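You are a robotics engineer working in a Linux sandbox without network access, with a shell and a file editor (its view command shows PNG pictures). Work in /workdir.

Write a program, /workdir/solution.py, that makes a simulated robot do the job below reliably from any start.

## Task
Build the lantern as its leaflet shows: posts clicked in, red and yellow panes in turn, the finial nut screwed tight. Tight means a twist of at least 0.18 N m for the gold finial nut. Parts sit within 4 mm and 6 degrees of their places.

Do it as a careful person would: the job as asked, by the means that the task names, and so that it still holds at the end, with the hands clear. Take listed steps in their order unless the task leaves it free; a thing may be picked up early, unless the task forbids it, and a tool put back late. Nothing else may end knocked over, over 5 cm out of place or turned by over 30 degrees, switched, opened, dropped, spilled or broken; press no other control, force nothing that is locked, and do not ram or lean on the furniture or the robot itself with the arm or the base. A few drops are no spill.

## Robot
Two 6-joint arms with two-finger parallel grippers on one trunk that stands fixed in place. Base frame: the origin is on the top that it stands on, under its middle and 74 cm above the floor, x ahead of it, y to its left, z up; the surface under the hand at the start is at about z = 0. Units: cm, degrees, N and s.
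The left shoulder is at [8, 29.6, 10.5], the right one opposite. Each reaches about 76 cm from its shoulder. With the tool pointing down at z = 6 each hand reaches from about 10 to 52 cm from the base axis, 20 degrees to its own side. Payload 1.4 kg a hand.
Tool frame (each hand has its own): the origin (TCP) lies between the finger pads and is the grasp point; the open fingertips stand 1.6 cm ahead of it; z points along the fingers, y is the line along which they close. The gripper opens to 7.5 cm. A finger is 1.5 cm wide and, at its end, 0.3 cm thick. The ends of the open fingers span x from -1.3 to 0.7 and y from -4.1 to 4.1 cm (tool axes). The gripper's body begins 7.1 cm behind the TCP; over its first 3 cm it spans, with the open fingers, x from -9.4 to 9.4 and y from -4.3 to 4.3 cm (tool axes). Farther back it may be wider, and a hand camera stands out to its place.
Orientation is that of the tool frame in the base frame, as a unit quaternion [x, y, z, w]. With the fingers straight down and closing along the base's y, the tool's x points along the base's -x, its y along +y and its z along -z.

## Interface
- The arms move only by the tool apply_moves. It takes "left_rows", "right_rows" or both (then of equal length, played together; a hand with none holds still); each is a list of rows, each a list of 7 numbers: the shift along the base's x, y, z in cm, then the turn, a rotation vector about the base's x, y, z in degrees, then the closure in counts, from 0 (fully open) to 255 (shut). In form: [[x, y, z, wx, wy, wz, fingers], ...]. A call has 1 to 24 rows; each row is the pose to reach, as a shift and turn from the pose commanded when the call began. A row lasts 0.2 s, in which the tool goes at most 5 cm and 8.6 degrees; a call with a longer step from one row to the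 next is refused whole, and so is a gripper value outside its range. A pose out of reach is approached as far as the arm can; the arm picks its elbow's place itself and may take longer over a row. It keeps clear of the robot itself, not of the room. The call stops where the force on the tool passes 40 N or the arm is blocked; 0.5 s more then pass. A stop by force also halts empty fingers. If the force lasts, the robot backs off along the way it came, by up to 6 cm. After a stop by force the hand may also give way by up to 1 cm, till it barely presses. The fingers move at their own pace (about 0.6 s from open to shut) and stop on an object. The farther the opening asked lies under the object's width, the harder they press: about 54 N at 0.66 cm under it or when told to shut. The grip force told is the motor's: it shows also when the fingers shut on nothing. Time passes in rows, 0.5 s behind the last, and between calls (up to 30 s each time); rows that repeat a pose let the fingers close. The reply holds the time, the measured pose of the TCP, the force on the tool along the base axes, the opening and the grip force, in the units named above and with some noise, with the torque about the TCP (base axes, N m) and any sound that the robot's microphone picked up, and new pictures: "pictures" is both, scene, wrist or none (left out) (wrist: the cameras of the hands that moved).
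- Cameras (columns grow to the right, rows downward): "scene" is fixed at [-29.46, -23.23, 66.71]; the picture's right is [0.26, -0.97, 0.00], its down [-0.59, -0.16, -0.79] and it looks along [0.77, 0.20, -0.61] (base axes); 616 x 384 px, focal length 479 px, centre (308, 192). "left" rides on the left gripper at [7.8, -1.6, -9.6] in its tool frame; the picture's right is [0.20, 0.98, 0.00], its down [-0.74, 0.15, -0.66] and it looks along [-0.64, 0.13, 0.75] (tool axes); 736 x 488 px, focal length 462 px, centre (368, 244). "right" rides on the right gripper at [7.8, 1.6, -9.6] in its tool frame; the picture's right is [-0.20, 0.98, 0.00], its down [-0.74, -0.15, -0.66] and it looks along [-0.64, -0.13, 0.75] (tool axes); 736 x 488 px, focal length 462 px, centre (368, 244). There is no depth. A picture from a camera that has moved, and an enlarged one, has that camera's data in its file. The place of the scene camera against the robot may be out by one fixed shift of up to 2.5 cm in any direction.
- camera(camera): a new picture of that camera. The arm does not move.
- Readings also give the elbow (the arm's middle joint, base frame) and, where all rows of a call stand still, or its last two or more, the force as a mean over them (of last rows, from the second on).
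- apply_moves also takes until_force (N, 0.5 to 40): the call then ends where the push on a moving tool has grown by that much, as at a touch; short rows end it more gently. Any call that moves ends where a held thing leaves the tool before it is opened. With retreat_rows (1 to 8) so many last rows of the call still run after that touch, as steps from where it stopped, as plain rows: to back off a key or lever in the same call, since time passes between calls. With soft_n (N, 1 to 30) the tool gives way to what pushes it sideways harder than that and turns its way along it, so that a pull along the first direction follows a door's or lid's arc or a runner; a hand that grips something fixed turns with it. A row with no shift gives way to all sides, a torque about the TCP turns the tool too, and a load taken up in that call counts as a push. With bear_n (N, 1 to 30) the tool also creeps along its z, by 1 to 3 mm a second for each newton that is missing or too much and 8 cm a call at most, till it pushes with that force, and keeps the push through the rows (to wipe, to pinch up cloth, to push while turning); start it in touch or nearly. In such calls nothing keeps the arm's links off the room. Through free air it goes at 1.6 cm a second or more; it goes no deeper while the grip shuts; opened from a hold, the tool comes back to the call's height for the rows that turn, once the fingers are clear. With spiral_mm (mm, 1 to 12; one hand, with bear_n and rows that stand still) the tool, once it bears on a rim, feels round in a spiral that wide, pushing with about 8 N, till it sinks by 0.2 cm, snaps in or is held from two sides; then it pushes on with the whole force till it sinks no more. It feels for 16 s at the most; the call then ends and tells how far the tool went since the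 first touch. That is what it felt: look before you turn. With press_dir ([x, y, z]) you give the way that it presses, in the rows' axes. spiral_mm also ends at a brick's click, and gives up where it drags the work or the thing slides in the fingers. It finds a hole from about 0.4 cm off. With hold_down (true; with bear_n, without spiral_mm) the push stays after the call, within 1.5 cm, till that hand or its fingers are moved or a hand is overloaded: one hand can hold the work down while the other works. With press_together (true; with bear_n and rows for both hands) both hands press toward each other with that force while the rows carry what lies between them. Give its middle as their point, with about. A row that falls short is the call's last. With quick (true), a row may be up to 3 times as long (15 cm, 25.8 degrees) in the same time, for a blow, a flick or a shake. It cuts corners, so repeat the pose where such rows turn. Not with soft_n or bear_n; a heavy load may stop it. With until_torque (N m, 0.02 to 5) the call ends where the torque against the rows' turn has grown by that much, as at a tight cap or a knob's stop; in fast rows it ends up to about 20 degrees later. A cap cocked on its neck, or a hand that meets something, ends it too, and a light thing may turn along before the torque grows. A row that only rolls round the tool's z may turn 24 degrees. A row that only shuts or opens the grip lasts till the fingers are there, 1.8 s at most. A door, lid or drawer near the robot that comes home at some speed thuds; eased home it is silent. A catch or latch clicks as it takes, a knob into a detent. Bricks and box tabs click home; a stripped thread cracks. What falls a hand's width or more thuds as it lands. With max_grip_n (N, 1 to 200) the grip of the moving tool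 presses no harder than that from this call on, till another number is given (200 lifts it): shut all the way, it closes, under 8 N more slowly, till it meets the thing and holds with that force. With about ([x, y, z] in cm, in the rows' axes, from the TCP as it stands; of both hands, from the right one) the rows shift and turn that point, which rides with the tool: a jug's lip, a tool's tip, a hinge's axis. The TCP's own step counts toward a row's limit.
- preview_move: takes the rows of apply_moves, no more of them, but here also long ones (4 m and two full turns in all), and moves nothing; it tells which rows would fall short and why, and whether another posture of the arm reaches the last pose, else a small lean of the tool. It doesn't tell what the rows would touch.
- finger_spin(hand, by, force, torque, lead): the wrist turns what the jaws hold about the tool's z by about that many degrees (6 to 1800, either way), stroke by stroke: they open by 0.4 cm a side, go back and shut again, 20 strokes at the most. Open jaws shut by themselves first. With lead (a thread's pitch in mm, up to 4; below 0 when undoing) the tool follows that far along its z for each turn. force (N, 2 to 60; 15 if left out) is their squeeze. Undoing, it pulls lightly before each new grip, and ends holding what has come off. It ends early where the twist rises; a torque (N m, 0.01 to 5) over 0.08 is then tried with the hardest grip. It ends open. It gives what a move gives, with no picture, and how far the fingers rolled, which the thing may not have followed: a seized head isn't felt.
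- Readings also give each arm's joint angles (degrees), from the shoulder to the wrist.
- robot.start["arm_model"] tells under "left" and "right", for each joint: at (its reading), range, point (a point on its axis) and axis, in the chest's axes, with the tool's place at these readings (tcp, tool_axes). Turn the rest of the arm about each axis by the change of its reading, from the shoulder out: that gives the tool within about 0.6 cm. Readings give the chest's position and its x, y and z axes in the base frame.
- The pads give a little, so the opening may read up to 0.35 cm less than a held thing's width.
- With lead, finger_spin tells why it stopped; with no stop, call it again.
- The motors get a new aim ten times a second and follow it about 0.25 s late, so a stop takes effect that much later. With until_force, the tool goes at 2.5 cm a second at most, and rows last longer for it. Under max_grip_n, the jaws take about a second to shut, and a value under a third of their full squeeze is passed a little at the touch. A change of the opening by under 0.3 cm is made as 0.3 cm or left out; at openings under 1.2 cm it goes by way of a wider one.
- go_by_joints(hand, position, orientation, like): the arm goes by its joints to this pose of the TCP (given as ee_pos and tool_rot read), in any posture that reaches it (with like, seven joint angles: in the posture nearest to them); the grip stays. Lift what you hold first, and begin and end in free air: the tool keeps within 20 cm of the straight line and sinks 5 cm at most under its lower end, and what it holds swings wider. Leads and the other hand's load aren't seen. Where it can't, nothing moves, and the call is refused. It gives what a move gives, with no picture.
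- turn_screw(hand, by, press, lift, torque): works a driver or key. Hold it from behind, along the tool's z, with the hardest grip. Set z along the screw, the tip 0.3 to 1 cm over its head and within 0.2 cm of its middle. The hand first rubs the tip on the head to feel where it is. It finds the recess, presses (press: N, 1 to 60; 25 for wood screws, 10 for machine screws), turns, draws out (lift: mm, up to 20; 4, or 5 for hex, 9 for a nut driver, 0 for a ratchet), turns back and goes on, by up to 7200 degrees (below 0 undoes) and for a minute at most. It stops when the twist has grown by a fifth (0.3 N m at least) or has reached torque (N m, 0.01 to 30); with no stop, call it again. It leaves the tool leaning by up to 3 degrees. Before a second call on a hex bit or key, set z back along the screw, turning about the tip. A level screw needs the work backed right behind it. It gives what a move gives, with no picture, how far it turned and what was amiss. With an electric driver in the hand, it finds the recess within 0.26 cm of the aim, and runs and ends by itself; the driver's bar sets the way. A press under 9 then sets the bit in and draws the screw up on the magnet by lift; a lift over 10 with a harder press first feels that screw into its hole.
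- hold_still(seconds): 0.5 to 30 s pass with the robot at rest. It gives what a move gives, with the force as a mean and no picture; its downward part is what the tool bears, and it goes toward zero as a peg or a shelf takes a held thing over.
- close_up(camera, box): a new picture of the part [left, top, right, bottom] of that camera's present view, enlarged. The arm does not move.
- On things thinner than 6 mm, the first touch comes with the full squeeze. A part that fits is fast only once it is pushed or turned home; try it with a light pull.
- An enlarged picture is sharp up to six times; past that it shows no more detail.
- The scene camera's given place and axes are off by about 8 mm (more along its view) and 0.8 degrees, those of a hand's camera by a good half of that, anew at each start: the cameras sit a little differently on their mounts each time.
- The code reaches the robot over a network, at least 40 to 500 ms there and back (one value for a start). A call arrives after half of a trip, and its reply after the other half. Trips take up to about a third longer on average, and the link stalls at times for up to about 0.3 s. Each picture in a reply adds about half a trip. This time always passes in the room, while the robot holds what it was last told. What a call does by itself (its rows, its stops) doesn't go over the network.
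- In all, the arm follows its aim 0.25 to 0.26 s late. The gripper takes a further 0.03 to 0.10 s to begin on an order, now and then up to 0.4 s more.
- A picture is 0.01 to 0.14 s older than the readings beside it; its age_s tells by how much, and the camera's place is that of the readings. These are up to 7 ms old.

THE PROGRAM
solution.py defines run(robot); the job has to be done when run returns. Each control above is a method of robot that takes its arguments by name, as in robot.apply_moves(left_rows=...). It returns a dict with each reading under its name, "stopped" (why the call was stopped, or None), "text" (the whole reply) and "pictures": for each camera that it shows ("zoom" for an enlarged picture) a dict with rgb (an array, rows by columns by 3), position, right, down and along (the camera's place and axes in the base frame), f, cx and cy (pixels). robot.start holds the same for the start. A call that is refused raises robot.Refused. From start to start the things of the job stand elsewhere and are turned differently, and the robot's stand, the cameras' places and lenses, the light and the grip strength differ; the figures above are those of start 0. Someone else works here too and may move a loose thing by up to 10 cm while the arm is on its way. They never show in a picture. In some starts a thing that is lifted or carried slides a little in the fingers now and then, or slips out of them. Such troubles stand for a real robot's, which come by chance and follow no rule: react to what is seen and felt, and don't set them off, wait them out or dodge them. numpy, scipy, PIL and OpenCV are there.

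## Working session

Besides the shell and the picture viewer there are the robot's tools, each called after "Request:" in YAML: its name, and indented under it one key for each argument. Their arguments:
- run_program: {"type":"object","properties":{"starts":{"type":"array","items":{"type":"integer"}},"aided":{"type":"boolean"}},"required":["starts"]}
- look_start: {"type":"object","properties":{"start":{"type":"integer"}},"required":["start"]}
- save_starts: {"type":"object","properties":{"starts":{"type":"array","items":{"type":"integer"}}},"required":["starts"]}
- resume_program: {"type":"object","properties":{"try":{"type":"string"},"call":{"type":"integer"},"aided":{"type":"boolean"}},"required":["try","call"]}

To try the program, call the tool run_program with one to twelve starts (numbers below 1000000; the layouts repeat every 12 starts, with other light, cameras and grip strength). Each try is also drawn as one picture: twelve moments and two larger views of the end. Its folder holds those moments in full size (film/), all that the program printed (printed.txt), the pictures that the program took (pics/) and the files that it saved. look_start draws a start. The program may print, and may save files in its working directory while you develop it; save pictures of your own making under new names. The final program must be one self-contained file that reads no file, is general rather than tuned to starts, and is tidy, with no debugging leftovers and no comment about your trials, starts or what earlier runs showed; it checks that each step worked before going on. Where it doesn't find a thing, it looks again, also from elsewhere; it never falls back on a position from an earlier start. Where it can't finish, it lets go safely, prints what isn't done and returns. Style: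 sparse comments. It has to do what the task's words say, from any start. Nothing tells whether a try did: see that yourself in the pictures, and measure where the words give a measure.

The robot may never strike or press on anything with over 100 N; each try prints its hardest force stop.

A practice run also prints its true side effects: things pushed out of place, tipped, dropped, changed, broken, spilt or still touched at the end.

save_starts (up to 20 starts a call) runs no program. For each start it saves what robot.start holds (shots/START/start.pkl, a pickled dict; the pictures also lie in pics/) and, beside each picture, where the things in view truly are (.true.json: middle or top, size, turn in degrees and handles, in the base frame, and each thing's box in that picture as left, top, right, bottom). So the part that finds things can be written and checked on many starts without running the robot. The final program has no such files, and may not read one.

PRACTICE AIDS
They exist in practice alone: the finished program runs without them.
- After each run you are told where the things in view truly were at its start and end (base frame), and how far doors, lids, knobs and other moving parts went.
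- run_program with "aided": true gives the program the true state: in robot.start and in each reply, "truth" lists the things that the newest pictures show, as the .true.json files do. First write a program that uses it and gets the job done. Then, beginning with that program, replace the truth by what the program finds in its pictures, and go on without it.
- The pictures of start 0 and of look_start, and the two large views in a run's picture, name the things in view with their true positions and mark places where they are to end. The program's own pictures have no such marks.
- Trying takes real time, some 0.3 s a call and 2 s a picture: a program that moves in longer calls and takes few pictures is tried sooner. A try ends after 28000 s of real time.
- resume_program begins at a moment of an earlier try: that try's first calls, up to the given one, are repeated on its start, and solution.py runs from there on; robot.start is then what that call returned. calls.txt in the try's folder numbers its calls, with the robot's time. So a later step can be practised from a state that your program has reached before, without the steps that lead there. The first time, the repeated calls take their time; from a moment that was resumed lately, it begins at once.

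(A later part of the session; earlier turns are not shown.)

```bash
cd /workdir; grep -v '^  \[[0-9]*\] \(lower\|press\|closed\)' runs/023_start26/printed.txt | cut -c1-220 | head -330
```

```text
mount left [  0.85 204.5 ]
mount right [  0.81 211.49]
  sweep 937 [0.13 0.29 0.61]
  scan base 0.66 [20.  -7.5] [0.96]
  sighting left 0.93 344
  sighting left 0.95 383
  sighting left 0.96 362
  sighting left 0.98 327
  sighting right 0.88 371
  sighting right 0.96 389
  sighting right 0.95 397
  sighting right 0.95 405
calib 0.75 [ 1.68 -0.49]
  scan pane rack 0.3 [ 32.5 -33. ] [0.93]
  scan post rack 0.3 [36.5 22. ] [0.86]
  scan roof 0.7 [43.  -7.5] [0.93]
  scan ring 0.76 [19.5 13. ] [0.9]
  scan nut 0.74 [ 5.  12.5] [0.86 0.86 0.82]
CHECKPOINT 47 t=107
RING  [20.7 -8.2  2.6] 9.7 left lean 25.0 25.0
  [50] glance ring: 0.99:121 all 0.99:121 palm(3.3,0.8) ring(0.1,0.0)
  [52] fix ring: 0.97:111 all 0.97:111 palm(4.4,0.0) ring(0.2,0.0)
  [54] fix ring: 0.98:124 all 0.98:124 palm(0.9,0.3) ring(0.0,0.0)
  watch 169 14.0 [[ 33. -36.  22.]] [  5. -11. 103.  70.  30. -94.]
  [62] fix base: 0.88:347/0.84:115 all 0.87:463 | 0.98:252/0.62:21 all 0.95:273 palm(4.1,0.8) palm(5.9,0.6) ring(0.8,0.5) base(0.4,0.0)
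  [66] fix base: 0.89:361/0.85:115 all 0.88:476 | 0.99:251/0.71:24 all 0.96:276 palm(1.1,0.3) palm(0.7,0.0) ring(0.2,0.2) base(0.2,0.0)
  miss [0.13 0.59] ([0.5, -0.5, 0.1], [20.2, -7.7, 16.8], -138.0, 0) ([0.4, -0.3, -0.1], [20.2, -7.9, 7.2], -54.0, 0)
  [75] fix base: 0.94:418 all 0.94:496 | 0.99:201 all 0.95:250 palm(1.2,0.2) palm(0.4,0.1) base(0.1,0.0)
  confirm ring [  0.9  126.88] 0.16 0.8 ([0.4, -0.4, 0.1], [20.3, -7.8, 4.8], -138.0, 0)
CHECKPOINT 75 t=151
POST  [27.8 -7.5  1.4] 12.8 left lean 15.0 15.0
  [79] fix post rack: 0.99:66 all 0.96:365 palm(5.4,1.1) post rack(0.5,0.2)
  [81] fix post rack: 0.99:76 all 0.96:382 palm(0.5,0.1) post rack(0.3,0.1)
  watch 140 13.0 [[  2. -20.  29.]] [ 69. -27. 103.  82.   2.  23.]
  [89] fix base: 0.99:197/0.91:69 all 0.97:278 | 0.98:322/0.85:27 all 0.97:405 palm(3.5,0.7) palm(1.9,0.6) post(0.7,0.2) base(0.4,0.1)
  [93] fix base: 0.98:253/0.95:71 all 0.98:346 | 0.98:316/1.00:23 all 0.98:396 palm(1.4,0.3) palm(0.6,0.1) post(0.1,0.2) base(0.5,0.1)
  miss [0.28 0.46] ([0.5, -0.4, 0.1], [27.2, -7.2, 7.3], -135.0, 1) ([0.5, -0.3, -0.1], [20.2, -7.9, 7.2], -54.0, 0)
  [107] fix base: 0.99:194 all 0.98:273 | 0.98:313 all 0.97:403 palm(1.3,0.2) palm(0.3,0.1) base(0.2,0.0)
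  confirm post [ 0.94 97.94] 0.09 0.3 ([0.4, -0.4, 0.1], [27.4, -7.1, 5.9], -135.0, 0)
CHECKPOINT 107 t=193
POST  [23.7 -1.6  1.4] 13.2 left lean 10.0 10.0
  CUT right 108 q [ 62. -29.  97.  79.   4.  24.] tcp [ 13.31 -11.99  25.8 ] cam [  3.85 -18.8   30.93] elbow [0.9, -39.3, 33.7] F [2.3 4.3 4.8] ["right joints allow a turn about the tool's z of: [100.0, -160.0]", 'the r
  [114] fix post rack: 1.00:79 all 0.97:319 palm(6.7,0.9) post rack(0.6,0.1)
  [116] fix post rack: 0.99:91 all 0.96:355 palm(0.4,0.1) post rack(0.2,0.1)
  watch 180 13.3 [[  8. -22.  26.]] [  0. -30. 130.  76.  62.   4.]
  [123] fix base: 0.94:287/0.85:56 all 0.94:451 | 0.93:391/0.97:31 all 0.94:518 palm(2.7,0.3) palm(3.6,0.5) post(0.3,0.6) base(0.3,0.2)
  [128] fix base: 0.94:311/0.87:55 all 0.94:483 | 0.93:389/0.97:28 all 0.94:512 palm(0.5,0.1) palm(0.1,0.0) post(0.2,0.2) base(0.1,0.0)
  miss [0.1 0.4] ([0.6, -0.4, 0.1], [23.1, -1.1, 7.4], -134.0, 0) ([0.4, -0.3, -0.1], [20.2, -7.9, 7.2], -54.0, 0)
  [138] fix base: 0.94:251 all 0.94:447 | 0.93:385 all 0.94:526 palm(0.4,0.2) palm(0.1,0.1) base(0.0,0.0)
  confirm post [  0.89 100.64] 0.07 0.4 ([0.6, -0.3, 0.0], [23.1, -1.3, 5.9], -134.0, 0)
CHECKPOINT 138 t=232
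POST  [16.5 -2.2  1.4] 13.2 left lean 10.0 10.0
  [142] fix post rack: 1.00:47 all 0.95:157 palm(9.5,0.8) post rack(0.9,0.0)
  [145] fix post rack: 1.00:70 all 0.96:223 palm(0.3,0.1) post rack(0.2,0.1)
  [152] glance base: 0.98:130/0.93:73 all 0.97:318 palm(2.0,0.3) post(1.6,0.7) base(0.2,0.2)
  watch 290 12.4 [[ 39. -11.  28.]] [ 13.   6.  98.  78.  30. 111.]
  [156] fix base: 0.95:365/0.86:69 all 0.93:548 | 0.98:350/0.94:32 all 0.94:530 palm(0.6,0.1) palm(5.3,0.4) post(0.9,1.0) base(0.4,0.2)
  [159] fix base: 0.96:384/0.84:60 all 0.94:551 | 0.99:344/0.91:31 all 0.94:524 palm(0.3,0.1) palm(0.6,0.2) post(1.0,1.1) base(0.2,0.1)
  miss [0.1  1.32] ([0.5, -0.2, 0.1], [16.0, -2.0, 7.4], -144.0, 1) ([0.4, -0.3, -0.1], [20.2, -7.9, 7.2], -54.0, 0)
  [171] fix base: 0.97:351 all 0.94:525 | 0.97:344 all 0.94:533 palm(0.4,0.1) palm(0.4,0.1) base(0.0,0.0)
  confirm post [  0.8  105.18] 0.14 0.8 ([0.4, -0.3, 0.1], [16.0, -2.0, 5.9], -144.0, 0)
CHECKPOINT 171 t=275
POST  [13.4 -8.8  1.4] 13.2 left lean 10.0 10.0
  [175] fix post rack: 0.99:88 all 0.97:214 palm(6.9,1.0) post rack(0.6,0.1)
  [177] fix post rack: 0.99:97 all 0.97:243 palm(0.5,0.1) post rack(0.3,0.1)
  [182] glance base: 1.00:144/0.91:74 all 0.96:265 palm(5.5,0.3) post(1.1,0.5) base(0.5,0.2)
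  watch 197 13.2 [[ 37. -16.  30.]] [ 1.  6. 98. 82. 35. 87.]
  [186] fix base: 0.96:310/0.91:54 all 0.94:556 | 0.99:279/1.00:23 all 0.97:407 palm(2.7,0.3) palm(6.7,0.5) post(0.7,0.3) base(0.4,0.1)
  [191] fix base: 0.97:323/0.92:54 all 0.94:571 | 1.00:276/0.95:28 all 0.96:411 palm(1.3,0.2) palm(0.5,0.1) post(0.2,0.1) base(0.4,0.0)
  miss [0.13 0.27] ([0.4, -0.3, 0.1], [12.9, -8.5, 7.3], -164.0, 0) ([0.4, -0.3, -0.1], [20.2, -7.9, 7.2], -54.0, 0)
  [201] fix base: 0.94:289 all 0.92:538 | 1.00:271 all 0.97:411 palm(0.8,0.1) palm(0.4,0.1) base(0.1,0.1)
  confirm post [ 0.88 88.95] 0.14 0.1 ([0.4, -0.3, 0.1], [13.1, -8.6, 5.9], -164.0, 0)
CHECKPOINT 201 t=316
POST  [ 17.6 -14.8   1.4] 12.5 left lean 20.0 20.0
  [205] fix post rack: 1.00:55 all 0.99:123 palm(6.9,0.8) post rack(0.6,0.0)
  [207] fix post rack: 1.00:79 all 0.99:166 palm(0.4,0.0) post rack(0.2,0.0)
  watch 124 12.9 [[ 41. -23.  31.]] [ -8.   2. 100.  82.  38. 107.]
  watch 171 12.9 [[ 42. -24.  31.]] [-10.   1. 101.  77.  33. 107.]
  [218] fix base: 0.95:204/0.91:78 all 0.94:297 | 0.92:241/1.00:26 all 0.94:415 palm(5.2,0.4) palm(6.8,0.8) post(2.2,0.3) base(0.2,0.0)
  [223] fix base: 0.91:241/0.87:73 all 0.91:345 | 0.92:234/0.94:23 all 0.94:403 palm(0.8,0.2) palm(0.4,0.0) post(0.2,0.2) base(0.3,0.1)
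  miss [0.11 0.57] ([0.2, -0.3, 0.0], [17.3, -14.4, 7.4], -154.0, 0) ([0.4, -0.3, -0.1], [20.2, -7.9, 7.2], -54.0, 0)
  [235] fix base: 0.94:230 all 0.94:351 | 0.92:230 all 0.94:409 palm(0.6,0.2) palm(0.5,0.1) base(0.2,0.1)
  confirm post [  0.94 112.15] 0.06 0.2 ([0.3, -0.4, 0.0], [17.3, -14.4, 5.9], -154.0, 0)
CHECKPOINT 235 t=373
POST  [ 24.7 -14.1   1.4] 12.2 left lean 25.0 25.0
  [241] fix post rack: 0.99:82 all 0.98:151 palm(3.6,1.3) post rack(0.3,0.0)
  [243] fix post rack: 0.98:76 all 0.96:170 palm(0.8,0.1) post rack(0.3,0.1)
  watch 178 12.3 [[ 43. -22.  26.]] [ -5.   5.  98.  78.  20. 111.]
  [251] fix base: 0.97:38/0.91:55 all 0.92:157 | 0.85:117/0.90:30 all 0.89:214 palm(5.9,0.5) palm(8.9,0.5) post(0.9,0.6) base(0.2,0.3)
  [256] fix base: 0.99:87/0.86:58 all 0.92:247 | 0.85:108/0.93:28 all 0.89:197 palm(0.6,0.4) palm(0.6,0.2) post(0.3,0.1) base(0.1,0.3)
  miss [0.12 0.72] ([0.3, -0.4, -0.0], [24.5, -13.8, 7.4], -155.0, 1) ([0.4, -0.3, -0.1], [20.2, -7.9, 7.2], -54.0, 0)
  [268] fix base: 1.00:63 all 0.94:196 | 0.86:123 all 0.90:243 palm(0.6,0.2) palm(0.8,0.1) base(0.1,0.0)
  confirm post [ 0.95 96.77] 0.02 0.5 ([0.4, -0.4, 0.0], [24.4, -13.7, 5.9], -155.0, 0)
CHECKPOINT 268 t=422
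RED  [25.7 -4.6  1.1] 11.4 right lean 20.0 20.0
  [273] fix pane rack: 1.00:57 all 0.98:270 palm(7.6,1.1) pane rack(0.7,0.0)
  [276] fix pane rack: 1.00:68 all 0.99:329 palm(0.8,0.2) pane rack(0.3,0.1)
  watch 438 14.1 [[42. 24. 24.]] [-17. -10. 107.  48. -42. 111.]
  [285] fix base: 0.91:167/0.98:83 all 0.93:495 | 0.95:209/0.99:83 all 0.94:504 palm(1.4,0.7) palm(3.7,1.0) red(1.2,0.6) base(0.1,0.3)
  [291] fix base: 0.90:210/0.79:42 all 0.89:540 | 0.97:201/1.00:63 all 0.96:517 palm(0.4,0.1) palm(0.5,0.1) red(0.5,0.6) base(0.1,0.0)
  miss [0.11 0.58] ([0.4, -0.4, 0.1], [25.2, -4.3, 7.5], 126.0, 0) ([0.4, -0.3, -0.1], [20.2, -7.9, 7.2], -54.0, 0)
  [300] fix base: 0.93:207/0.85:40 all 0.89:534 | 0.97:200/1.00:68 all 0.96:527 palm(0.4,0.1) palm(0.4,0.0) red(0.3,0.1) base(0.2,0.0)
  miss [0.1  0.26] ([0.4, -0.4, 0.1], [25.2, -4.1, 7.5], 126.0, 0) ([0.4, -0.3, -0.1], [20.2, -7.9, 7.2], -54.0, 0)
  [307] fix base: 0.95:205/0.84:42 all 0.90:535 | 0.97:209/0.95:43 all 0.95:486 palm(0.6,0.1) palm(0.3,0.0) red(0.6,0.5) base(0.2,0.1)
  miss [0.12 0.56] ([0.4, -0.4, 0.0], [25.3, -4.3, 7.6], 125.0, 0) ([0.4, -0.3, -0.1], [20.2, -7.9, 7.2], -54.0, 0)
  [313] fix base: 0.93:185/0.95:56 all 0.92:540 | 0.97:202/1.00:69 all 0.96:526 palm(0.9,0.2) palm(0.5,0.1) red(1.1,0.7) base(0.1,0.1)
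  miss [0.11 0.69] ([0.4, -0.4, 0.1], [25.2, -4.2, 7.4], 126.0, 0) ([0.4, -0.3, -0.1], [20.2, -7.9, 7.2], -54.0, 0)
  [321] fix base: 0.91:206/0.90:41 all 0.89:540 | 0.97:202/1.00:63 all 0.96:514 palm(0.5,0.1) palm(0.4,0.0) red(0.5,0.5) base(0.1,0.1)
  miss [0.08 0.34] ([0.4, -0.4, 0.0], [25.3, -4.2, 7.6], 126.0, 0) ([0.4, -0.3, -0.1], [20.2, -7.9, 7.2], -54.0, 0)
  [328] fix base: 0.90:184 all 0.88:494 | 0.84:245 all 0.90:587 palm(1.2,0.3) palm(0.5,0.1) base(0.2,0.1)
  confirm red [  0.98 110.76] 0.09 0.3 ([0.4, -0.4, -0.0], [25.2, -4.2, 5.7], 126.0, 0)
CHECKPOINT 328 t=493
RED  [14.9 -5.7  1.1] 11.4 right lean 10.0 10.0
  [332] fix pane rack: 1.00:49 all 0.99:199 palm(3.3,0.3) pane rack(0.2,0.0)
  [335] fix pane rack: 1.00:51 all 0.99:230 palm(0.9,0.1) pane rack(0.4,0.1)
  [340] glance base: 0.00:0/0.96:80 all 0.92:135 palm(5.5,0.2) red(0.8,0.1) base(0.3,0.1)
  watch 316 12.8 [[41.  2. 32.]] [ -24.   20.   86.   62.  -51. -111.]
  [344] fix base: 0.88:194/0.96:81 all 0.91:594 | 0.92:349/1.00:47 all 0.90:831 palm(2.0,0.7) palm(5.8,0.4) red(1.1,0.2) base(0.4,0.3)
  [349] fix base: 0.80:217/0.96:54 all 0.89:627 | 0.87:318/1.00:25 all 0.86:759 palm(1.1,0.3) palm(0.7,0.1) red(0.4,0.2) base(0.2,0.2)
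  miss [0.16 0.88] ([0.4, -0.3, 0.1], [14.4, -5.2, 7.5], -113.0, 1) ([0.4, -0.3, -0.1], [20.2, -7.9, 7.2], -54.0, 0)
  [356] fix base: 0.87:221 all 0.89:577 | 0.90:319 all 0.89:753 palm(0.7,0.0) palm(0.4,0.1) base(0.1,0.1)
  confirm red [ 0.97 78.28] 0.07 0.4 ([0.3, -0.4, -0.0], [14.6, -5.3, 5.7], -114.0, 0)
CHECKPOINT 356 t=532
RED  [ 21.2 -14.5   1.1] 10.8 right lean 10.0 10.0
  [360] fix pane rack: 0.97:66 all 0.91:168 palm(7.3,0.8) pane rack(0.5,0.0)
  [363] fix pane rack: 0.98:69 all 0.93:210 palm(1.8,0.2) pane rack(0.8,0.1)
  watch 553 14.2 [[19. 13. 28.]] [-29.   7. 100.  75. -48. -17.]
  [372] fix base: 0.89:177/0.98:80 all 0.92:549 | 0.90:232/1.00:50 all 0.90:569 palm(3.2,0.2) palm(5.7,0.6) red(2.3,0.6) base(0.5,0.1)
  [378] fix base: 0.87:204/0.90:50 all 0.90:614 | 0.85:215/1.00:44 all 0.88:540 palm(1.0,0.3) palm(0.1,0.0) red(0.4,0.3) base(0.4,0.0)
  miss [0.14 0.25] ([0.3, -0.3, 0.0], [20.8, -14.0, 7.5], -174.0, 0) ([0.4, -0.3, -0.1], [20.2, -7.9, 7.2], -54.0, 0)
  [385] fix base: 0.87:187 all 0.88:553 | 0.83:211 all 0.87:536 palm(0.4,0.2) palm(0.2,0.1) base(0.0,0.1)
  confirm red [ 0.88 84.49] 0.27 2.4 ([0.3, -0.3, 0.0], [20.9, -13.9, 5.7], -174.0, 3)
CHECKPOINT 385 t=573
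YELLOW  [19.9 -2.   1.1] 11.7 right lean 10.0 10.0
  [389] fix pane rack: 1.00:87 all 0.98:150 palm(4.5,0.4) pane rack(0.3,0.0)
  [392] fix pane rack: 1.00:109 all 0.97:191 palm(0.4,0.0) pane rack(0.2,0.1)
  [397] glance base: 0.83:22/0.85:79 all 0.82:169 palm(4.1,0.9) yellow(1.0,0.8) base(0.2,0.4)
  watch 245 13.9 [[24. 31. 28.]] [-22. -23.  99.  82. -26.  78.]
  [401] fix base: 0.77:165/0.85:78 all 0.80:539 | 0.56:152/0.58:99 all 0.61:560 palm(3.2,0.4) palm(1.5,0.8) yellow(5.0,1.2) base(0.1,0.2)
  [407] fix base: 0.81:192/0.77:38 all 0.86:576 | 0.50:173/0.90:91 all 0.64:598 palm(1.0,0.1) palm(1.3,0.2) yellow(2.0,1.2) base(0.4,0.0)
  miss [0.2  1.42] ([0.4, -0.3, -0.7], [19.6, -1.7, 8.2], -174.0, 1) ([0.3, -0.3, -0.1], [20.2, -7.9, 7.2], -54.0, 0)
  [411] fix base: 0.79:164/0.85:53 all 0.86:559 | 0.50:169/0.92:95 all 0.61:598 palm(0.5,0.2) palm(1.7,0.3) yellow(0.9,0.5) base(0.1,0.2)
  miss [0.19 0.31] ([0.4, -0.4, -0.8], [19.6, -1.5, 8.2], -175.0, 0) ([0.3, -0.3, -0.1], [20.2, -7.9, 7.2], -54.0, 0)
  [418] fix base: 0.69:181 all 0.81:558 | 0.44:219 all 0.57:709 palm(0.2,0.2) palm(1.6,0.3) base(0.2,0.1)
  confirm yellow [  0.85 107.22] 0.84 2.5 ([0.4, -0.3, -0.9], [19.6, -1.7, 5.7], -174.0, 0)
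Setback: the yellow does not sit right
  sweep 1188 [0.13 0.2  0.41]
  review base 0.76 [0.3 0.2] []
  review pane rack 0.93 [0.2 0.1] []
  review post rack 0.93 [0.5 0.2] []
  review roof 0.94 [0.1 0.1] []
  review nut 0.68 [0.2 0.1] []
CHECKPOINT 441 t=667
YELLOW  [19.7 -2.1  1. ] 7.9 left lean 21.0 20.0
  [444] fix base: 0.78:127 all 0.86:495 palm(5.0,0.6) base(0.4,0.2)
  [447] fix base: 0.69:137 all 0.85:537 palm(0.8,0.1) base(0.3,0.1)
  watch 325 13.4 [[ 36. -30.  34.]] [  17.  -12.   83.   79.   27. -106.]
  [454] fix base: 0.89:111/0.89:88 all 0.87:405 | 0.84:105/0.94:35 all 0.88:315 palm(1.4,0.2) palm(5.1,0.6) yellow(8.7,0.7) base(0.4,0.0)
  [459] fix base: 0.79:136/0.65:33 all 0.89:488 | 0.89:80/0.97:33 all 0.88:284 palm(1.2,0.2) palm(1.2,0.1) yellow(1.1,0.9) base(0.5,0.2)
  miss [0.18 1.06] ([0.2, -0.5, -0.1], [19.5, -1.5, 7.5], -174.0, 1) ([0.1, -0.4, -0.1], [20.2, -7.9, 7.2], -54.0, 0)
  [468] fix base: 0.77:117 all 0.91:473 | 0.85:79 all 0.83:264 palm(0.4,0.1) palm(1.5,0.4) base(0.3,0.1)
  confirm yellow [ 0.98 60.28] 0.13 2.1 ([0.2, -0.5, -0.2], [19.6, -1.5, 5.7], -174.0, 2)
CHECKPOINT 468 t=699
YELLOW  [ 15.2 -11.9   1.1] 10.7 right lean 20.0 20.0
  [474] fix pane rack: 1.00:67 all 0.97:148 palm(5.2,1.1) pane rack(0.5,0.1)
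  [477] fix pane rack: 1.00:79 all 0.99:157 palm(0.7,0.1) pane rack(0.1,0.0)
  CUT right 482 q [ 55. -30. 107.  81.  22. -45.] tcp [ 13.76 -14.5   21.18] cam [ 13.91 -26.4   25.7 ] elbow [-0.49, -39.11, 33.39] F [ 0.5 -0.5 -0.4] ["right joints allow a turn about the tool's z of: [150.0, -70.0]", 
Setback: the right arm was stopped on its way
  sweep 574 [0.18 0.31 0.53]
  review base 0.79 [0.3 0.7] []
  review pane rack 0.95 [0.3 0.2] []
  review post rack 0.79 [0.8 0.2] []
  review roof 0.88 [0.3 0.2] []
  review nut 0.72 [0.2 0.2] []
CHECKPOINT 505 t=788
  [507] glance base: 0.66:56/0.94:51 all 0.89:382 palm(2.3,0.1) yellow(1.9,0.6) base(0.1,0.0)
  watch 524 13.9 [[41. 10. 32.]] [-40.  -3.  88.  52. -30. 111.]
  [511] fix base: 0.77:102/0.97:79 all 0.87:534 | 0.81:93/0.96:34 all 0.87:369 palm(2.4,0.7) palm(4.0,0.7) yellow(2.5,0.7) base(0.4,0.1)
  [517] fix base: 0.80:101/0.96:51 all 0.92:551 | 0.75:78/1.00:33 all 0.87:356 palm(1.0,0.3) palm(0.9,0.1) yellow(0.3,0.6) base(0.2,0.3)
  miss [0.16 1.21] ([0.4, -0.3, -0.1], [15.0, -11.4, 7.5], 127.0, 0) ([0.4, -0.2, -0.1], [20.2, -7.9, 7.2], -54.0, 0)
  [525] fix base: 0.67:102 all 0.89:532 | 0.76:77 all 0.87:358 palm(0.3,0.2) palm(0.1,0.1) base(0.1,0.1)
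  confirm yellow [ 0.89 72.02] 0.21 0.5 ([0.3, -0.3, -0.3], [15.2, -11.5, 5.7], 126.0, 0)
CHECKPOINT 525 t=813
YELLOW  [ 26.3 -10.7   1. ] 6.5 right lean 35.0 35.0
  [531] fix pane rack: 1.00:56 all 0.98:118 palm(6.5,1.1) pane rack(0.6,0.1)
  [533] fix pane rack: 1.00:67 all 0.99:147 palm(0.3,0.1) pane rack(0.1,0.2)
  watch 574 13.7 [[10.  8. 28.]] [-43. -15. 119.  56. -34. -54.]
  [542] fix base: 0.86:49/0.96:79 all 0.93:381 | 0.70:176/0.98:43 all 0.85:582 palm(2.0,0.4) palm(1.8,0.2) yellow(1.2,0.9) base(0.2,0.1)
  [548] fix base: 0.83:47/0.85:25 all 0.89:461 | 0.67:143/1.00:28 all 0.80:518 palm(0.6,0.3) palm(0.7,0.1) yellow(0.7,0.3) base(0.1,0.1)
  miss [0.16 0.47] ([0.3, -0.4, -0.0], [25.8, -10.4, 7.4], 66.0, 0) ([0.4, -0.3, -0.1], [20.2, -7.9, 7.2], -54.0, 0)
  [555] fix base: 0.61:41 all 0.90:418 | 0.69:140 all 0.82:516 palm(1.1,0.4) palm(0.6,0.2) base(0.1,0.1)
  confirm yellow [ 0.98 59.56] 0.26 1.9 ([0.3, -0.3, -0.1], [25.8, -10.3, 5.7], 66.0, 3)
CHECKPOINT 555 t=860
ROOF  [20.6 -8.2  9.8] 12.4 right lean 20.0 20.0
  [559] glance roof: 0.97:83 all 0.97:83 palm(8.2,0.7) roof(0.8,0.2)
  [561] fix roof: 0.92:191 all 0.92:191 palm(7.9,0.6) roof(0.8,0.1)
  [564] fix roof: 0.82:229 all 0.82:229 palm(0.5,0.0) roof(0.3,0.1)
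  watch 494 10.8 [[12. 19. 25.]] [-27. -13. 121.  67. -54.  -6.]
  [571] fix base: 0.00:0/0.87:211 all 0.87:211 | 0.68:128/0.76:200 all 0.81:579 palm(4.0,0.4) palm(3.7,0.4) roof(1.0,8.4) base(0.3,0.0)
  [576] fix base: 0.00:0/0.88:213 all 0.88:213 | 0.71:119/0.86:179 all 0.84:510 palm(0.8,0.2) palm(0.2,0.1) roof(0.1,0.1) base(0.3,0.1)
  miss [0.09 0.3 ] ([0.3, -0.2, 0.2], [20.3, -7.9, 16.1], -54.0, 0) ([0.4, -0.3, -0.1], [20.2, -7.9, 7.2], -54.0, 0)
  CUT right 580 q [ 57. -13. 106.  63.   2.  -3.] tcp [20.35 -8.32 16.62] cam [ 12.65 -16.42  22.73] elbow [3.89, -33.21, 36.3] F [-2.  -3.3 -0.6] ["right joints allow a turn about the tool's z of: [130.0, -120.0]", 'har
  [584] fix base: 0.00:0/0.85:214 all 0.85:214 | 0.72:118/0.86:177 all 0.83:492 palm(0.5,0.1) palm(0.4,0.1) roof(0.4,0.6) base(0.3,0.0)
  miss [0.12 0.98] ([0.2, -0.2, 0.2], [20.4, -8.1, 16.0], -54.0, 1) ([0.4, -0.3, -0.1], [20.2, -7.9, 7.2], -54.0, 0)
  [592] fix base: 0.00:0/0.85:213 all 0.85:213 | 0.72:119/0.90:181 all 0.86:501 palm(0.5,0.1) palm(0.3,0.0) roof(0.0,0.1) base(0.1,0.0)
  miss [0.1 0.4] ([0.2, -0.2, 0.2], [20.4, -8.1, 16.1], -54.0, 0) ([0.4, -0.3, -0.1], [20.2, -7.9, 7.2], -54.0, 0)
  CUT right 597 q [ 58. -13. 106.  63.   1.  -2.] tcp [20.18 -8.24 16.61] cam [ 12.5  -16.36  22.72] elbow [3.89, -33.19, 36.3] F [-2.  -2.5  0.1] ["right joints allow a turn about the tool's z of: [130.0, -120.0]", 'har
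  [602] fix base: 0.00:0/0.86:214 all 0.86:214 | 0.72:120/0.88:186 all 0.86:504 palm(0.4,0.1) palm(0.2,0.1) roof(0.0,0.0) base(0.2,0.0)
  miss [0.06 0.16] ([0.3, -0.2, 0.2], [20.2, -8.0, 16.1], -54.0, 0) ([0.4, -0.3, -0.1], [20.2, -7.9, 7.2], -54.0, 0)
  [610] fix base: 0.00:0/0.86:214 all 0.86:214 | 0.72:118/0.87:186 all 0.85:503 palm(0.2,0.1) palm(0.2,0.0) roof(0.0,0.0) base(0.1,0.0)
  miss [0.04 0.15] ([0.3, -0.2, 0.1], [20.3, -8.0, 16.1], -54.0, 0) ([0.4, -0.3, -0.1], [20.2, -7.9, 7.2], -54.0, 0)
Setback: the roof does not go in
  sweep 504 [0.14 0.28 1.  ]
  review base 0.68 [0.2 0.2] []
  review pane rack 0.73 [0.8 0.5] []
  review post rack 0.91 [0.5 0.2] []
  review nut 0.68 [0.1 0.1] []
CHECKPOINT 637 t=980
  watch 459 11.2 [[13. 18. 26.]] [-25. -15. 118.  65. -53.  -8.]
  [641] fix base: 0.00:0/0.83:209 all 0.83:209 | 0.65:135/0.86:175 all 0.84:580 palm(5.4,0.2) palm(2.8,0.3) roof(0.1,0.1) base(0.5,0.1)
  [646] fix base: 0.00:0/0.87:213 all 0.87:213 | 0.66:126/0.86:171 all 0.82:527 palm(0.3,0.1) palm(0.4,0.1) roof(0.0,0.0) base(0.1,0.0)
  miss [0.07 0.23] ([0.2, -0.1, 0.2], [20.3, -8.0, 16.1], -54.0, 0) ([0.3, -0.2, -0.1], [20.2, -7.9, 7.2], -54.0, 0)
  CUT right 649 q [ 57. -13. 106.  63.   2.  -3.] tcp [20.36 -8.24 16.55] cam [ 12.68 -16.38  22.62] elbow [3.91, -33.18, 36.29] F [-2.6 -1.9  0.8] ["right joints allow a turn about the tool's z of: [130.0, -120.0]", 'ha
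  [653] fix base: 0.00:0/0.86:215 all 0.86:215 | 0.69:121/0.86:174 all 0.83:520 palm(0.6,0.1) palm(0.2,0.1) roof(0.0,0.0) base(0.2,0.0)
  miss [0.09 0.29] ([0.3, -0.1, 0.2], [20.3, -7.9, 16.0], -54.0, 0) ([0.3, -0.2, -0.1], [20.2, -7.9, 7.2], -54.0, 0)
  [661] fix base: 0.00:0/0.86:214 all 0.86:214 | 0.67:125/0.86:175 all 0.83:529 palm(0.3,0.1) palm(0.3,0.0) roof(0.0,0.0) base(0.1,0.0)
  miss [0.05 0.38] ([0.3, -0.2, 0.2], [20.2, -7.9, 16.1], -54.0, 0) ([0.3, -0.2, -0.1], [20.2, -7.9, 7.2], -54.0, 0)
  [670] fix base: 0.00:1 all 0.85:190 | 0.68:99 all 0.81:330 palm(1.1,0.3) palm(0.7,0.1) base(0.2,0.1)
  confirm roof [  0.86 342.94] 0.23 0.7 ([0.2, -0.1, 0.1], [20.3, -7.8, 11.7], -54.0, 0)
CHECKPOINT 670 t=1014
NUT DETOUR [20. 20.  0.] -2.1 left lean 13.0 9.0
  [675] glance nut: 0.97:109 all 0.97:109 palm(5.9,0.3) nut(0.4,0.2)
  [677] fix nut: 0.95:122 all 0.95:122 palm(6.5,0.0) nut(0.4,0.4)
  [680] fix nut: 0.97:120 all 0.97:120 palm(0.4,0.0) nut(0.2,0.0)
CHECKPOINT 690 t=1072
NUT DETOUR [42. -8.  0.] 3.7 right lean 42.0 34.0
  [695] glance nut: 0.81:105 all 0.81:105 palm(9.2,0.6) nut(0.8,21.6)
  [697] fix nut: 0.74:129 all 0.74:129 palm(6.2,0.4) nut(0.4,21.9)
  CUT right 698 q [  64.   60.   34.   88.   42. -112.] tcp [21.67 18.22  4.23] cam [33.29 13.29  5.9 ] elbow [16.81, -7.61, 23.82] F [5.1 7.1 0.8] ['right hand out of reach, approached as far as the arm can: row 2 (row 
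  CUT right 700 q [  64.   58.   36.   88.   42. -112.] tcp [22.04 17.61  4.93] cam [33.65 12.64  6.61] elbow [16.91, -8.11, 24.4] F [ 2.2  5.2 -0.1] ['right hand out of reach, approached as far as the arm can: row 2 (ro
Setback: the hand was stopped near the nut
  sweep 1223 [0.1  0.27 0.61]
  review base 0.77 [0.2 0.1] []
  review pane rack 0.96 [0.8 0.5] []
  review post rack 0.93 [0.4 0.3] []
  review nut 0.78 [0.4 0.8] []
CHECKPOINT 726 t=1161
NUT DETOUR [20. 12.  0.] 4.2 left lean 1.0 1.0
  [730] fix nut: 0.96:96 all 0.96:96 palm(5.5,0.4) nut(0.5,1.9)
  [733] fix nut: 0.97:95 all 0.97:95 palm(0.4,0.1) nut(0.2,0.5)
CHECKPOINT 743 t=1195
NUT DETOUR [28. 10.  0.] 6.1 right lean 41.0 34.0
  [750] fix nut: 0.48:90 all 0.48:90 palm(4.0,0.1) nut(0.3,7.6)
Setback: the nut is not seen where it was
  sweep 1227 [0.16 0.25 0.46]
  review base 0.84 [0.1 0.2] []
  review pane rack 0.92 [0.1 0.1] []
  review post rack 0.94 [0.5 0.2] []
  review nut 0.76 [0.6 0.5] []
CHECKPOINT 775 t=1282
NUT DETOUR [42. -8.  0.] 7.2 right lean 41.0 34.0
  [779] fix nut: 0.45:90 all 0.45:90 palm(7.2,0.3) nut(0.6,8.2)
Setback: the nut is not seen where it was
  sweep 1233 [0.1  0.23 0.51]
  review base 0.69 [0.2 0.4] []
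  review pane rack 0.96 [0.3 0.2] []
  review post rack 0.9 [0.4 0.2] []
  review nut 0.71 [0.2 0.1] []
CHECKPOINT 802 t=1352
NUT DETOUR [42. -8.  0.] 7.2 right lean 41.0 34.0
  [806] fix nut: 0.44:88 all 0.44:88 palm(5.5,0.2) nut(0.4,6.7)
Setback: the nut is not seen where it was
  sweep 1195 [0.11 0.27 1.  ]
  review base 0.75 [0.3 0.1] []
  review pane rack 0.96 [0.1 0.1] []
  review post rack 0.93 [0.3 0.5] []
  review nut 0.82 [0.2 0.4] []
CHECKPOINT 830 t=1429
NUT DETOUR [42. -8.  0.] 7.2 right lean 41.0 34.0
  [834] fix nut: 0.43:90 all 0.43:90 palm(6.9,0.2) nut(0.6,7.5)
Setback: the nut is not seen where it was
  sweep 1208 [0.12 0.24 0.51]
  review base 0.92 [0.3 0.2] []
  review pane rack 0.96 [0.1 0.2] []
  review post rack 0.95 [0.1 0.2] []
  review nut 0.78 [0.  0.8] []
Giving up: too many setbacks with the nut
Not done: nut
cpu 148 calls 856 pics 244 t 1495.8
```

View /workdir/runs/023_start26/film.png

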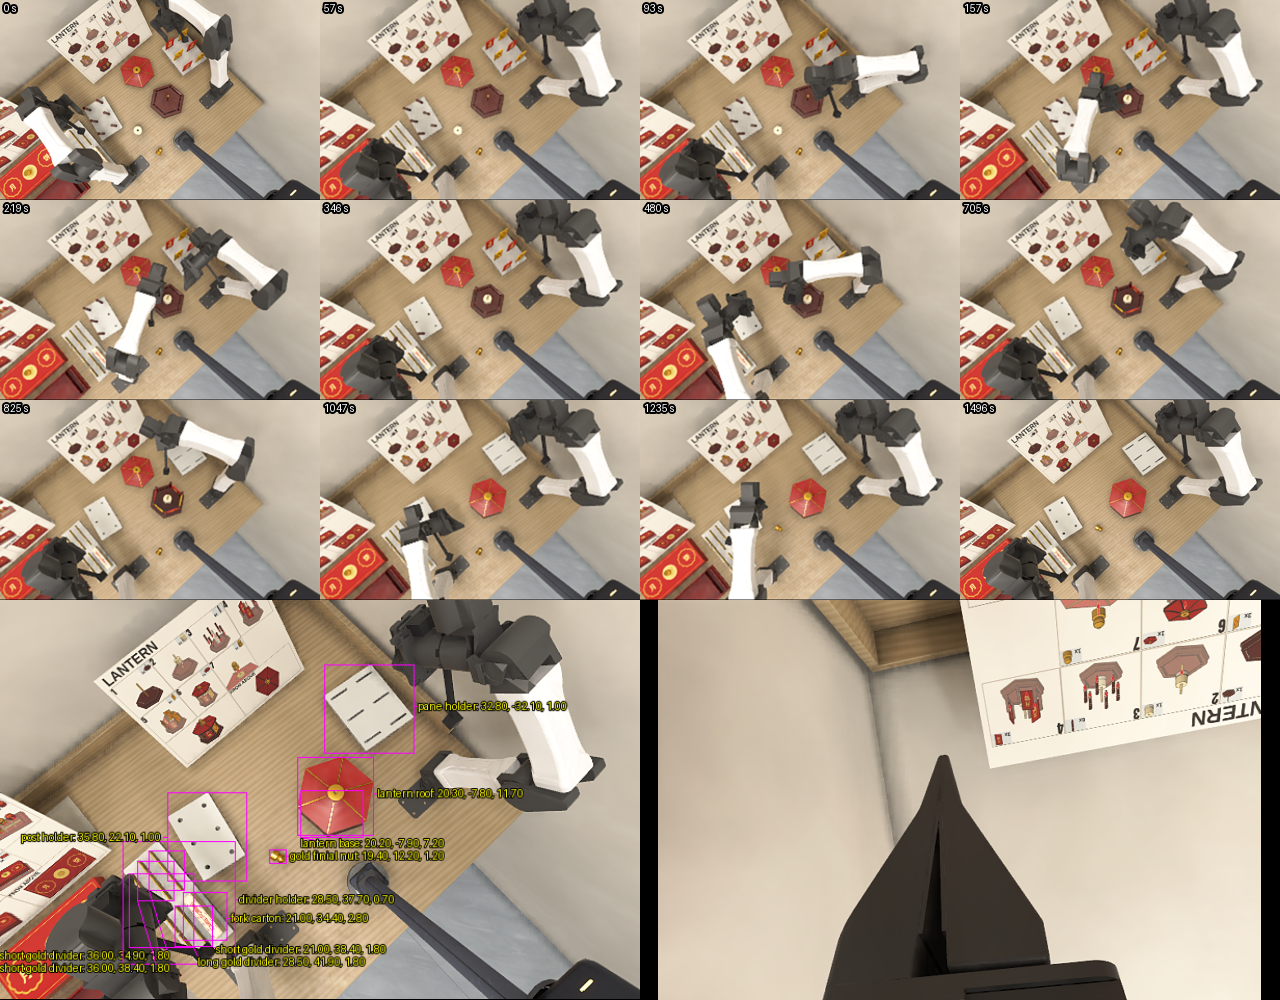

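```bash
cd /workdir; f=runs/023_start26/printed.txt; grep CUT $f | cut -c150-700; echo; grep -n 'hardest' $f | head -2 | cut -c1-500; echo; grep  '^  \[[0-9]*\] \(lower\|press\|closed\)' $f | cut -c1-170 | sed "s/\['hardest.*//" | head -120
```

```text
ght joints allow a turn about the tool's z of: [100.0, -160.0]", 'the right forearm leant on something, up to 31 N', 'stopped in row 5 (right hand): the arm was blocked (forearm on something outside); the commanded pose is now the measured one']
4] ["right joints allow a turn about the tool's z of: [150.0, -70.0]", 'the right forearm leant on something, up to 22 N', 'stopped in row 9 (right hand): the arm was blocked (forearm on something outside); the commanded pose is now the measured one']
right joints allow a turn about the tool's z of: [130.0, -120.0]", 'hardest press of base, trunk or arm so far: 35 N', "stopped in row 4 (right hand): the force on the tool changed by as much as was asked; the commanded pose now lies on the row's line, as far along as the tool got"]
right joints allow a turn about the tool's z of: [130.0, -120.0]", 'hardest press of base, trunk or arm so far: 35 N', "stopped in row 4 (right hand): the force on the tool changed by as much as was asked; the commanded pose now lies on the row's line, as far along as the tool got"]
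"right joints allow a turn about the tool's z of: [130.0, -120.0]", 'hardest press of base, trunk or arm so far: 35 N', "stopped in row 4 (right hand): the force on the tool changed by as much as was asked; the commanded pose now lies on the row's line, as far along as the tool got"]
'right hand out of reach, approached as far as the arm can: row 2 (row 2: joint 4 at its end (1 is at the shoulder); short by 1.1 cm and 6.0 degrees)', "right joints allow a turn about the tool's z of: [0.0, 0.0]", 'hardest press of base, trunk or arm so far: 35 N']
 ['right hand out of reach, approached as far as the arm can: row 2 (row 2: joint 4 at its end (1 is at the shoulder); short by 1.2 cm and 0.0 degrees)', "right joints allow a turn about the tool's z of: [0.0, 0.0]", 'hardest press of base, trunk or arm so far: 35 N']

238:  [520] lower 0.7 at [-0.04  0.    0.79] right lag [ 0.  -0.3  0.9] F [1.5 1.  1.2] tq [-0.03  0.01  0.  ] w 0.32 ['hardest press of base, trunk or arm so far: 35 N']
239:  [521] lower -0.1 at [ 0.01 -0.02  0.03] right lag [ 0.3 -0.5  1.6] F [1.7 0.9 7.6] tq [-0.17 -0.01  0.04] w 0.32 ['hardest press of base, trunk or arm so far: 35 N']

  [56] closed left lag [-0.3 -0.  -0.7] F [-0.1  0.6  0.5] tq [ 0.02  0.   -0.04] w 3.92 []
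  [70] lower 10.9 at [-0.03 -0.03 10.95] left lag [ 0.4 -0.6 -0.6] F [ 3.5 -3.7  1.9] tq [0.04 0.01 0.03] w 3.92 []
  [71] lower -0.1 at [ 0.   -0.12  0.28] left lag [ 0.9 -2.4  2.8] F [-0.8 -0.8  1.7] tq [ 0.11 -0.04  0.05] w 3.92 []
  [83] closed left lag [-0.9  0.   0.4] F [-0.6  0.7  0.8] tq [0.06 0.02 0.03] w 1.25 []
  [97] lower 0.4 at [-0.04  0.    0.39] left lag [-0.4 -0.3  0.2] F [ 1.6 -4.2  1.8] tq [0.02 0.03 0.  ] w 1.25 []
  [98] lower -0.1 at [0.   0.04 0.13] left lag [-0.4  0.1  2. ] F [ 2.4 -4.8  6.8] tq [0.09 0.09 0.04] w 1.25 []
  [99] press at [-0.13 -0.    0.05] 0.1 left lag [-1.7  0.   4.2] F [-0.1  0.3  9. ] tq [0.1  0.07 0.  ] w 1.25 []
  [100] press at [-0.02  0.04 -0.01] 0.1 left lag [-1.9  0.4  6.6] F [-2.   2.7 10.1] tq [ 0.06  0.14 -0.01] w 1.25 []
  [101] press at [-0.08  0.03 -0.08] 0.4 left lag [-2.7  0.7  8.9] F [-2.3  4.1 13.1] tq [0.13 0.09 0.03] w 1.25 []
  [102] press at [-0.04  0.05 -0.21] 0.3 left lag [-3.   1.2 10.6] F [-2.4  4.1 16.3] tq [ 0.12 -0.1  -0.02] w 1.25 ['heard: snap']
  [118] closed left lag [-0.4 -0.4 -2.2] F [ 3.2 -1.5  2.3] tq [0.03 0.09 0.01] w 1.25 []
  [132] lower 0.4 at [-0.04  0.09  0.53] left lag [ 0.7 -0.6 -1. ] F [ 0.6 -1.6  1.5] tq [0.03 0.   0.  ] w 1.25 []
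  [133] lower -0.1 at [-0.05  0.02  0.12] left lag [ 0.2 -0.5  0.8] F [ 1.2 -1.5  4.9] tq [0.25 0.17 0.01] w 1.25 ['heard: snap']
  [149] closed left lag [ 1.  -0.7 -2.3] F [ 0.5 -0.7 -0.3] tq [ 0.01 -0.01  0.01] w 1.25 []
  [163] lower 0.4 at [-0.06  0.    0.48] left lag [ 0.5  0.1 -2.1] F [ 2.5 -4.9  1.3] tq [ 0.06  0.08 -0.04] w 1.25 []
  [164] lower -0.1 at [-0.07  0.05  0.23] left lag [-0.2  0.6  0.7] F [ 1.5 -3.8  5.5] tq [ 0.06  0.03 -0.03] w 1.25 []
  [165] press at [0.02 0.06 0.15] 0.3 left lag [-0.1  1.3  2.9] F [ 0.2 -2.6 12.8] tq [0.1  0.03 0.02] w 1.25 []
  [166] press at [ 0.02 -0.01  0.02] 0.0 left lag [0.1 1.2 4.6] F [-0.1  2.5 12.1] tq [-0.04  0.21 -0.01] w 1.25 ['heard: snap']
  [179] closed left lag [-0.  -0.9 -1.7] F [ 1.2 -1.   1. ] tq [-0.04  0.06  0.  ] w 1.25 []
  [193] lower 0.4 at [-0.02  0.02  0.5 ] left lag [ 0.5  0.3 -2.1] F [ 0.8 -3.4  0. ] tq [0.04 0.03 0.03] w 1.25 []
  [194] lower -0.1 at [0.04 0.01 0.14] left lag [ 0.9  0.4 -0.2] F [ 0.7 -5.4  4.8] tq [ 0.08 -0.01  0.05] w 1.25 []
  [195] press at [-0.05  0.08  0.08] 0.5 left lag [0.4 1.3 2.2] F [ 0.3 -5.1 10.7] tq [0.13 0.02 0.02] w 1.25 []
  [196] press at [ 0.    0.05 -0.07] 0.4 left lag [0.5 1.7 3.7] F [-1.1  2.4  9.3] tq [ 0.22 -0.03  0.06] w 1.25 ['heard: snap']
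  [209] closed left lag [-0.4 -0.6 -0.1] F [0.6 0.3 2.8] tq [ 0.02  0.07 -0.03] w 1.25 []
  [225] lower 0.4 at [ 0.   -0.02  0.47] left lag [-0.4  0.8 -2.3] F [ 1.2 -4.2  1.7] tq [ 0.06  0.04 -0.04] w 1.25 []
  [226] lower -0.1 at [ 0.02 -0.03  0.07] left lag [-0.2  0.5 -1.1] F [ 0.4 -7.   4.2] tq [ 0.11  0.06 -0.01] w 1.28 []
  [227] press at [ 0.1   0.07 -0.01] 0.4 left lag [0.8 1.2 1.2] F [ 0.5 -2.2  6.8] tq [0.11 0.07 0.03] w 1.28 []
  [228] press at [-0.05  0.03 -0.07] 0.4 left lag [0.3 1.5 3.6] F [ 0.6 -2.9 10.4] tq [ 0.25  0.07 -0.04] w 1.25 []
  [229] press at [ 0.05  0.   -0.14] 0.2 left lag [0.7 1.5 5.9] F [-0.7  6.9  8.7] tq [ 0.21  0.   -0.01] w 1.25 []
  [230] press at [ 0.01  0.02 -0.3 ] 0.2 left lag [0.8 1.7 7.2] F [-1.   4.5 12.7] tq [ 0.25  0.12 -0.05] w 1.28 ['heard: snap']
  [245] closed left lag [ 0.   0.1 -1.5] F [-2.   0.8 -0.8] tq [ 0.    0.04 -0.01] w 1.3 []
  [258] lower 0.4 at [0.   0.05 0.42] left lag [ 0.4  1.6 -2.9] F [ 1.6 -6.2  1.1] tq [ 0.04  0.   -0.01] w 1.28 []
  [259] lower -0.1 at [-0.06 -0.04  0.07] left lag [-0.2  1.2 -1.6] F [ 2.  -5.6  2.9] tq [ 0.11 -0.04  0.01] w 1.28 []
  [260] press at [-0.01 -0.04 -0.01] 0.3 left lag [-0.3  0.8  0.6] F [-1.5  2.5  1.1] tq [-0.02  0.07 -0.05] w 1.3 []
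  [261] press at [ 0.01  0.02 -0.08] 0.5 left lag [-0.2  1.1  2.9] F [ 1.3 -2.8  9.8] tq [ 0.19  0.04 -0.04] w 1.28 []
  [262] press at [ 0.    0.   -0.15] 0.3 left lag [-0.2  1.1  5.1] F [-2.5  6.1  7.2] tq [ 0.08  0.2  -0.01] w 1.3 []
  [263] press at [-0.03  0.03 -0.28] 0.2 left lag [-0.5  1.5  6.8] F [-1.3  3.2 11.8] tq [-0.01 -0.11  0.03] w 1.28 ['heard: snap']
  [278] closed right lag [-1.  -0.   0.7] F [-0.4  0.   0.4] tq [ 0.01 -0.01 -0.01] w 0.32 []
  [295] lower 0.7 at [-0.19 -0.15  1.43] right lag [-0.8 -1.   8. ] F [-1.4 -2.  17. ] tq [-0.42 -0.1   0.  ] w 0.32 []
  [304] lower 0.7 at [-0.07 -0.07  1.43] right lag [-1.4  0.2  8.5] F [ 0.3  0.4 18.4] tq [-0.4  -0.08  0.  ] w 0.32 []
  [309] lower 0.7 at [-0.1  -0.08  1.45] right lag [-1.3 -1.3  8.5] F [ 0.8  0.5 17.5] tq [-0.31 -0.11 -0.01] w 0.32 []
  [316] lower 0.7 at [-0.13 -0.02  1.42] right lag [-1.9 -0.9  8.1] F [ 0.   0.4 17.4] tq [-0.45 -0.08 -0.05] w 0.32 []
  [323] lower 0.7 at [-0.02 -0.04  0.74] right lag [ 0.1 -0.2  2.5] F [ 0.  -0.2  0.7] tq [-0.04  0.04  0.  ] w 0.32 []
  [324] lower -0.1 at [-0.02 -0.04  0.05] right lag [-0.1 -0.5  3.5] F [1.3 0.9 5.3] tq [-0.02  0.08  0.  ] w 0.32 []
  [337] closed right lag [-1.6  0.3  1.4] F [-2.1  0.4  0.1] tq [ 0.03  0.   -0.04] w 0.32 []
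  [351] lower 0.7 at [ 0.02 -0.06  0.71] right lag [ 0.  -0.2  1.6] F [-0.3  2.5  1.4] tq [-0.03 -0.03 -0.07] w 0.32 []
  [352] lower -0.1 at [-0.02  0.02  0.02] right lag [-0.2  0.   2.4] F [0.2 1.3 3.7] tq [-0.13 -0.04  0.02] w 0.32 []
  [366] closed right lag [-1.3 -0.2  1.7] F [-5.5 -0.1 -0.9] tq [ 0.03 -0.02  0.03] w 0.32 []
  [380] lower 0.7 at [ 0.   -0.02  0.78] right lag [-1.2 -0.5  1.9] F [-0.5  1.   2.1] tq [-0.03  0.01 -0.04] w 0.32 []
  [381] lower -0.1 at [-0.    0.    0.06] right lag [-1.2 -0.4  3. ] F [2.  1.3 7.7] tq [-0.12  0.1  -0.02] w 0.32 []
  [394] closed right lag [-1.1  0.8  1.1] F [-1.5 -0.2  0.2] tq [ 0.02 -0.04  0.03] w 0.32 []
  [413] lower 0.7 at [ 0.02 -0.09  0.74] right lag [-0.4 -0.3  0.9] F [1.1 3.5 1.5] tq [-0.01  0.01  0.  ] w 0.32 []
  [414] lower -0.1 at [-0.04  0.04  0.06] right lag [-0.8  0.1  2.1] F [0.8 1.1 1. ] tq [-0.02  0.07  0.05] w 0.32 []
  [449] closed left lag [ 0.1  1.1 -1.4] F [ 0.9 -2.9  2.7] tq [-0.02  0.06  0.08] w 0.32 []
  [463] lower 0.7 at [-0.    0.06  0.81] left lag [ 0.1  0.2 -0.2] F [ 0.  -0.2  0.4] tq [0.02 0.03 0.02] w 0.32 []
  [464] lower -0.1 at [-0.01 -0.01 -0.01] left lag [0.1 0.  0.2] F [-1.1  0.7  1.3] tq [0.05 0.03 0.  ] w 0.32 []
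  [479] closed right lag [-0.6  0.   1.8] F [-2.1  1.8  0.2] tq [ 0.    0.   -0.03] w 0.32 []
  [520] lower 0.7 at [-0.04  0.    0.79] right lag [ 0.  -0.3  0.9] F [1.5 1.  1.2] tq [-0.03  0.01  0.  ] w 0.32 
  [521] lower -0.1 at [ 0.01 -0.02  0.03] right lag [ 0.3 -0.5  1.6] F [1.7 0.9 7.6] tq [-0.17 -0.01  0.04] w 0.32 
  [535] closed right lag [-0.1  0.6 -0. ] F [-0.9  0.6 -0.4] tq [0.02 0.   0.03] w 0.29 
  [550] lower 0.7 at [-0.05 -0.07  0.78] right lag [-1.3 -1.2  0.3] F [1.4 0.2 1.7] tq [-0.06  0.06  0.02] w 0.32 
  [551] lower -0.1 at [0.   0.03 0.04] right lag [-1.3 -0.9  1.2] F [-0.4 -1.2  4. ] tq [-0.06  0.09  0.02] w 0.32 
  [566] closed right lag [0.9 1.7 1.7] F [-4.2 -3.2  1. ] tq [ 0.22 -0.01  0.01] w 3.45 
  [579] lower 2.8 at [-0.03  0.03  2.92] right lag [-1.5 -1.1 -0.9] F [0.6 2.2 0.8] tq [-0.04  0.06  0.02] w 3.45 
  [580] lower -0.1 at [-0.06  0.05  2.62] right lag [0. 0. 0.] F [-2.  -3.3 -0.6] tq [ 0.03  0.01 -0.03] w 3.45 
  [588] lower 2.8 at [0.03 0.04 3.56] right lag [ 1.4 -0.7  5.3] F [-2.  -2.9 18.5] tq [-0.14  0.15  0.  ] w 3.45 
  [596] lower 2.8 at [-0.07 -0.06  2.75] right lag [ 1.3 -1.4 -1.9] F [1.5 3.2 1.5] tq [-0.03  0.04  0.02] w 3.45 
  [597] lower -0.1 at [-0.14 -0.06  2.63] right lag [0. 0. 0.] F [-2.  -2.5  0.1] tq [-0.02 -0.01  0.01] w 3.45 
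  [606] lower 2.8 at [-0.01 -0.05  3.53] right lag [ 0.9 -0.5  5.4] F [-2.1 -3.3 18.2] tq [-0.13  0.13  0.  ] w 3.45 
  [612] lower 2.8 at [-0.04 -0.11  3.58] right lag [1.1 1.7 5.6] F [-2.1 -2.5 19.1] tq [-0.1   0.05  0.  ] w 3.45 
  [648] lower 2.8 at [0.02 0.07 2.86] right lag [ 1.   0.8 -1.2] F [1.1 2.5 0.5] tq [-0.03  0.01  0.01] w 3.45 
  [649] lower -0.1 at [ 0.   -0.01  2.58] right lag [0. 0. 0.] F [-2.6 -1.9  0.8] tq [ 0.02 -0.02 -0.07] w 3.45 
  [656] lower 2.8 at [-0.01 -0.05  3.52] right lag [0.9 1.2 6. ] F [-1.4 -1.7 19.5] tq [-0.15  0.08 -0.04] w 3.45 
  [665] lower 2.8 at [ 0.01 -0.01  2.81] right lag [-0.9  1.1 -1.1] F [1.5 3.  0. ] tq [-0.03  0.05 -0.02] w 3.45 
  [666] lower -0.1 at [0.01 0.01 0.09] right lag [-0.7  1.4  0.4] F [0.9 3.1 5.3] tq [-0.27  0.08 -0.06] w 3.45 
  [684] closed left lag [-0.   2.2 -4.5] F [0.6 0.  0.6] tq [0.02 0.03 0.  ] w 2.55 
  [688] lower -0.1 at [-0.08  0.12  0.08] left lag [-2.5  4.6 -0.8] F [ 1.8  5.3 19.6] tq [0.15 0.01 0.01] w 2.55 
  [736] closed left lag [-1.1  2.  -3.3] F [-0.3 -0.2 -0.3] tq [ 0.02  0.01 -0.03] w 2.55 
  [741] lower -0.1 at [-0.    0.16  0.06] left lag [-0.9  4.6 -0.8] F [-2.6  1.8 12. ] tq [0.   0.27 0.  ] w 2.55 
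```

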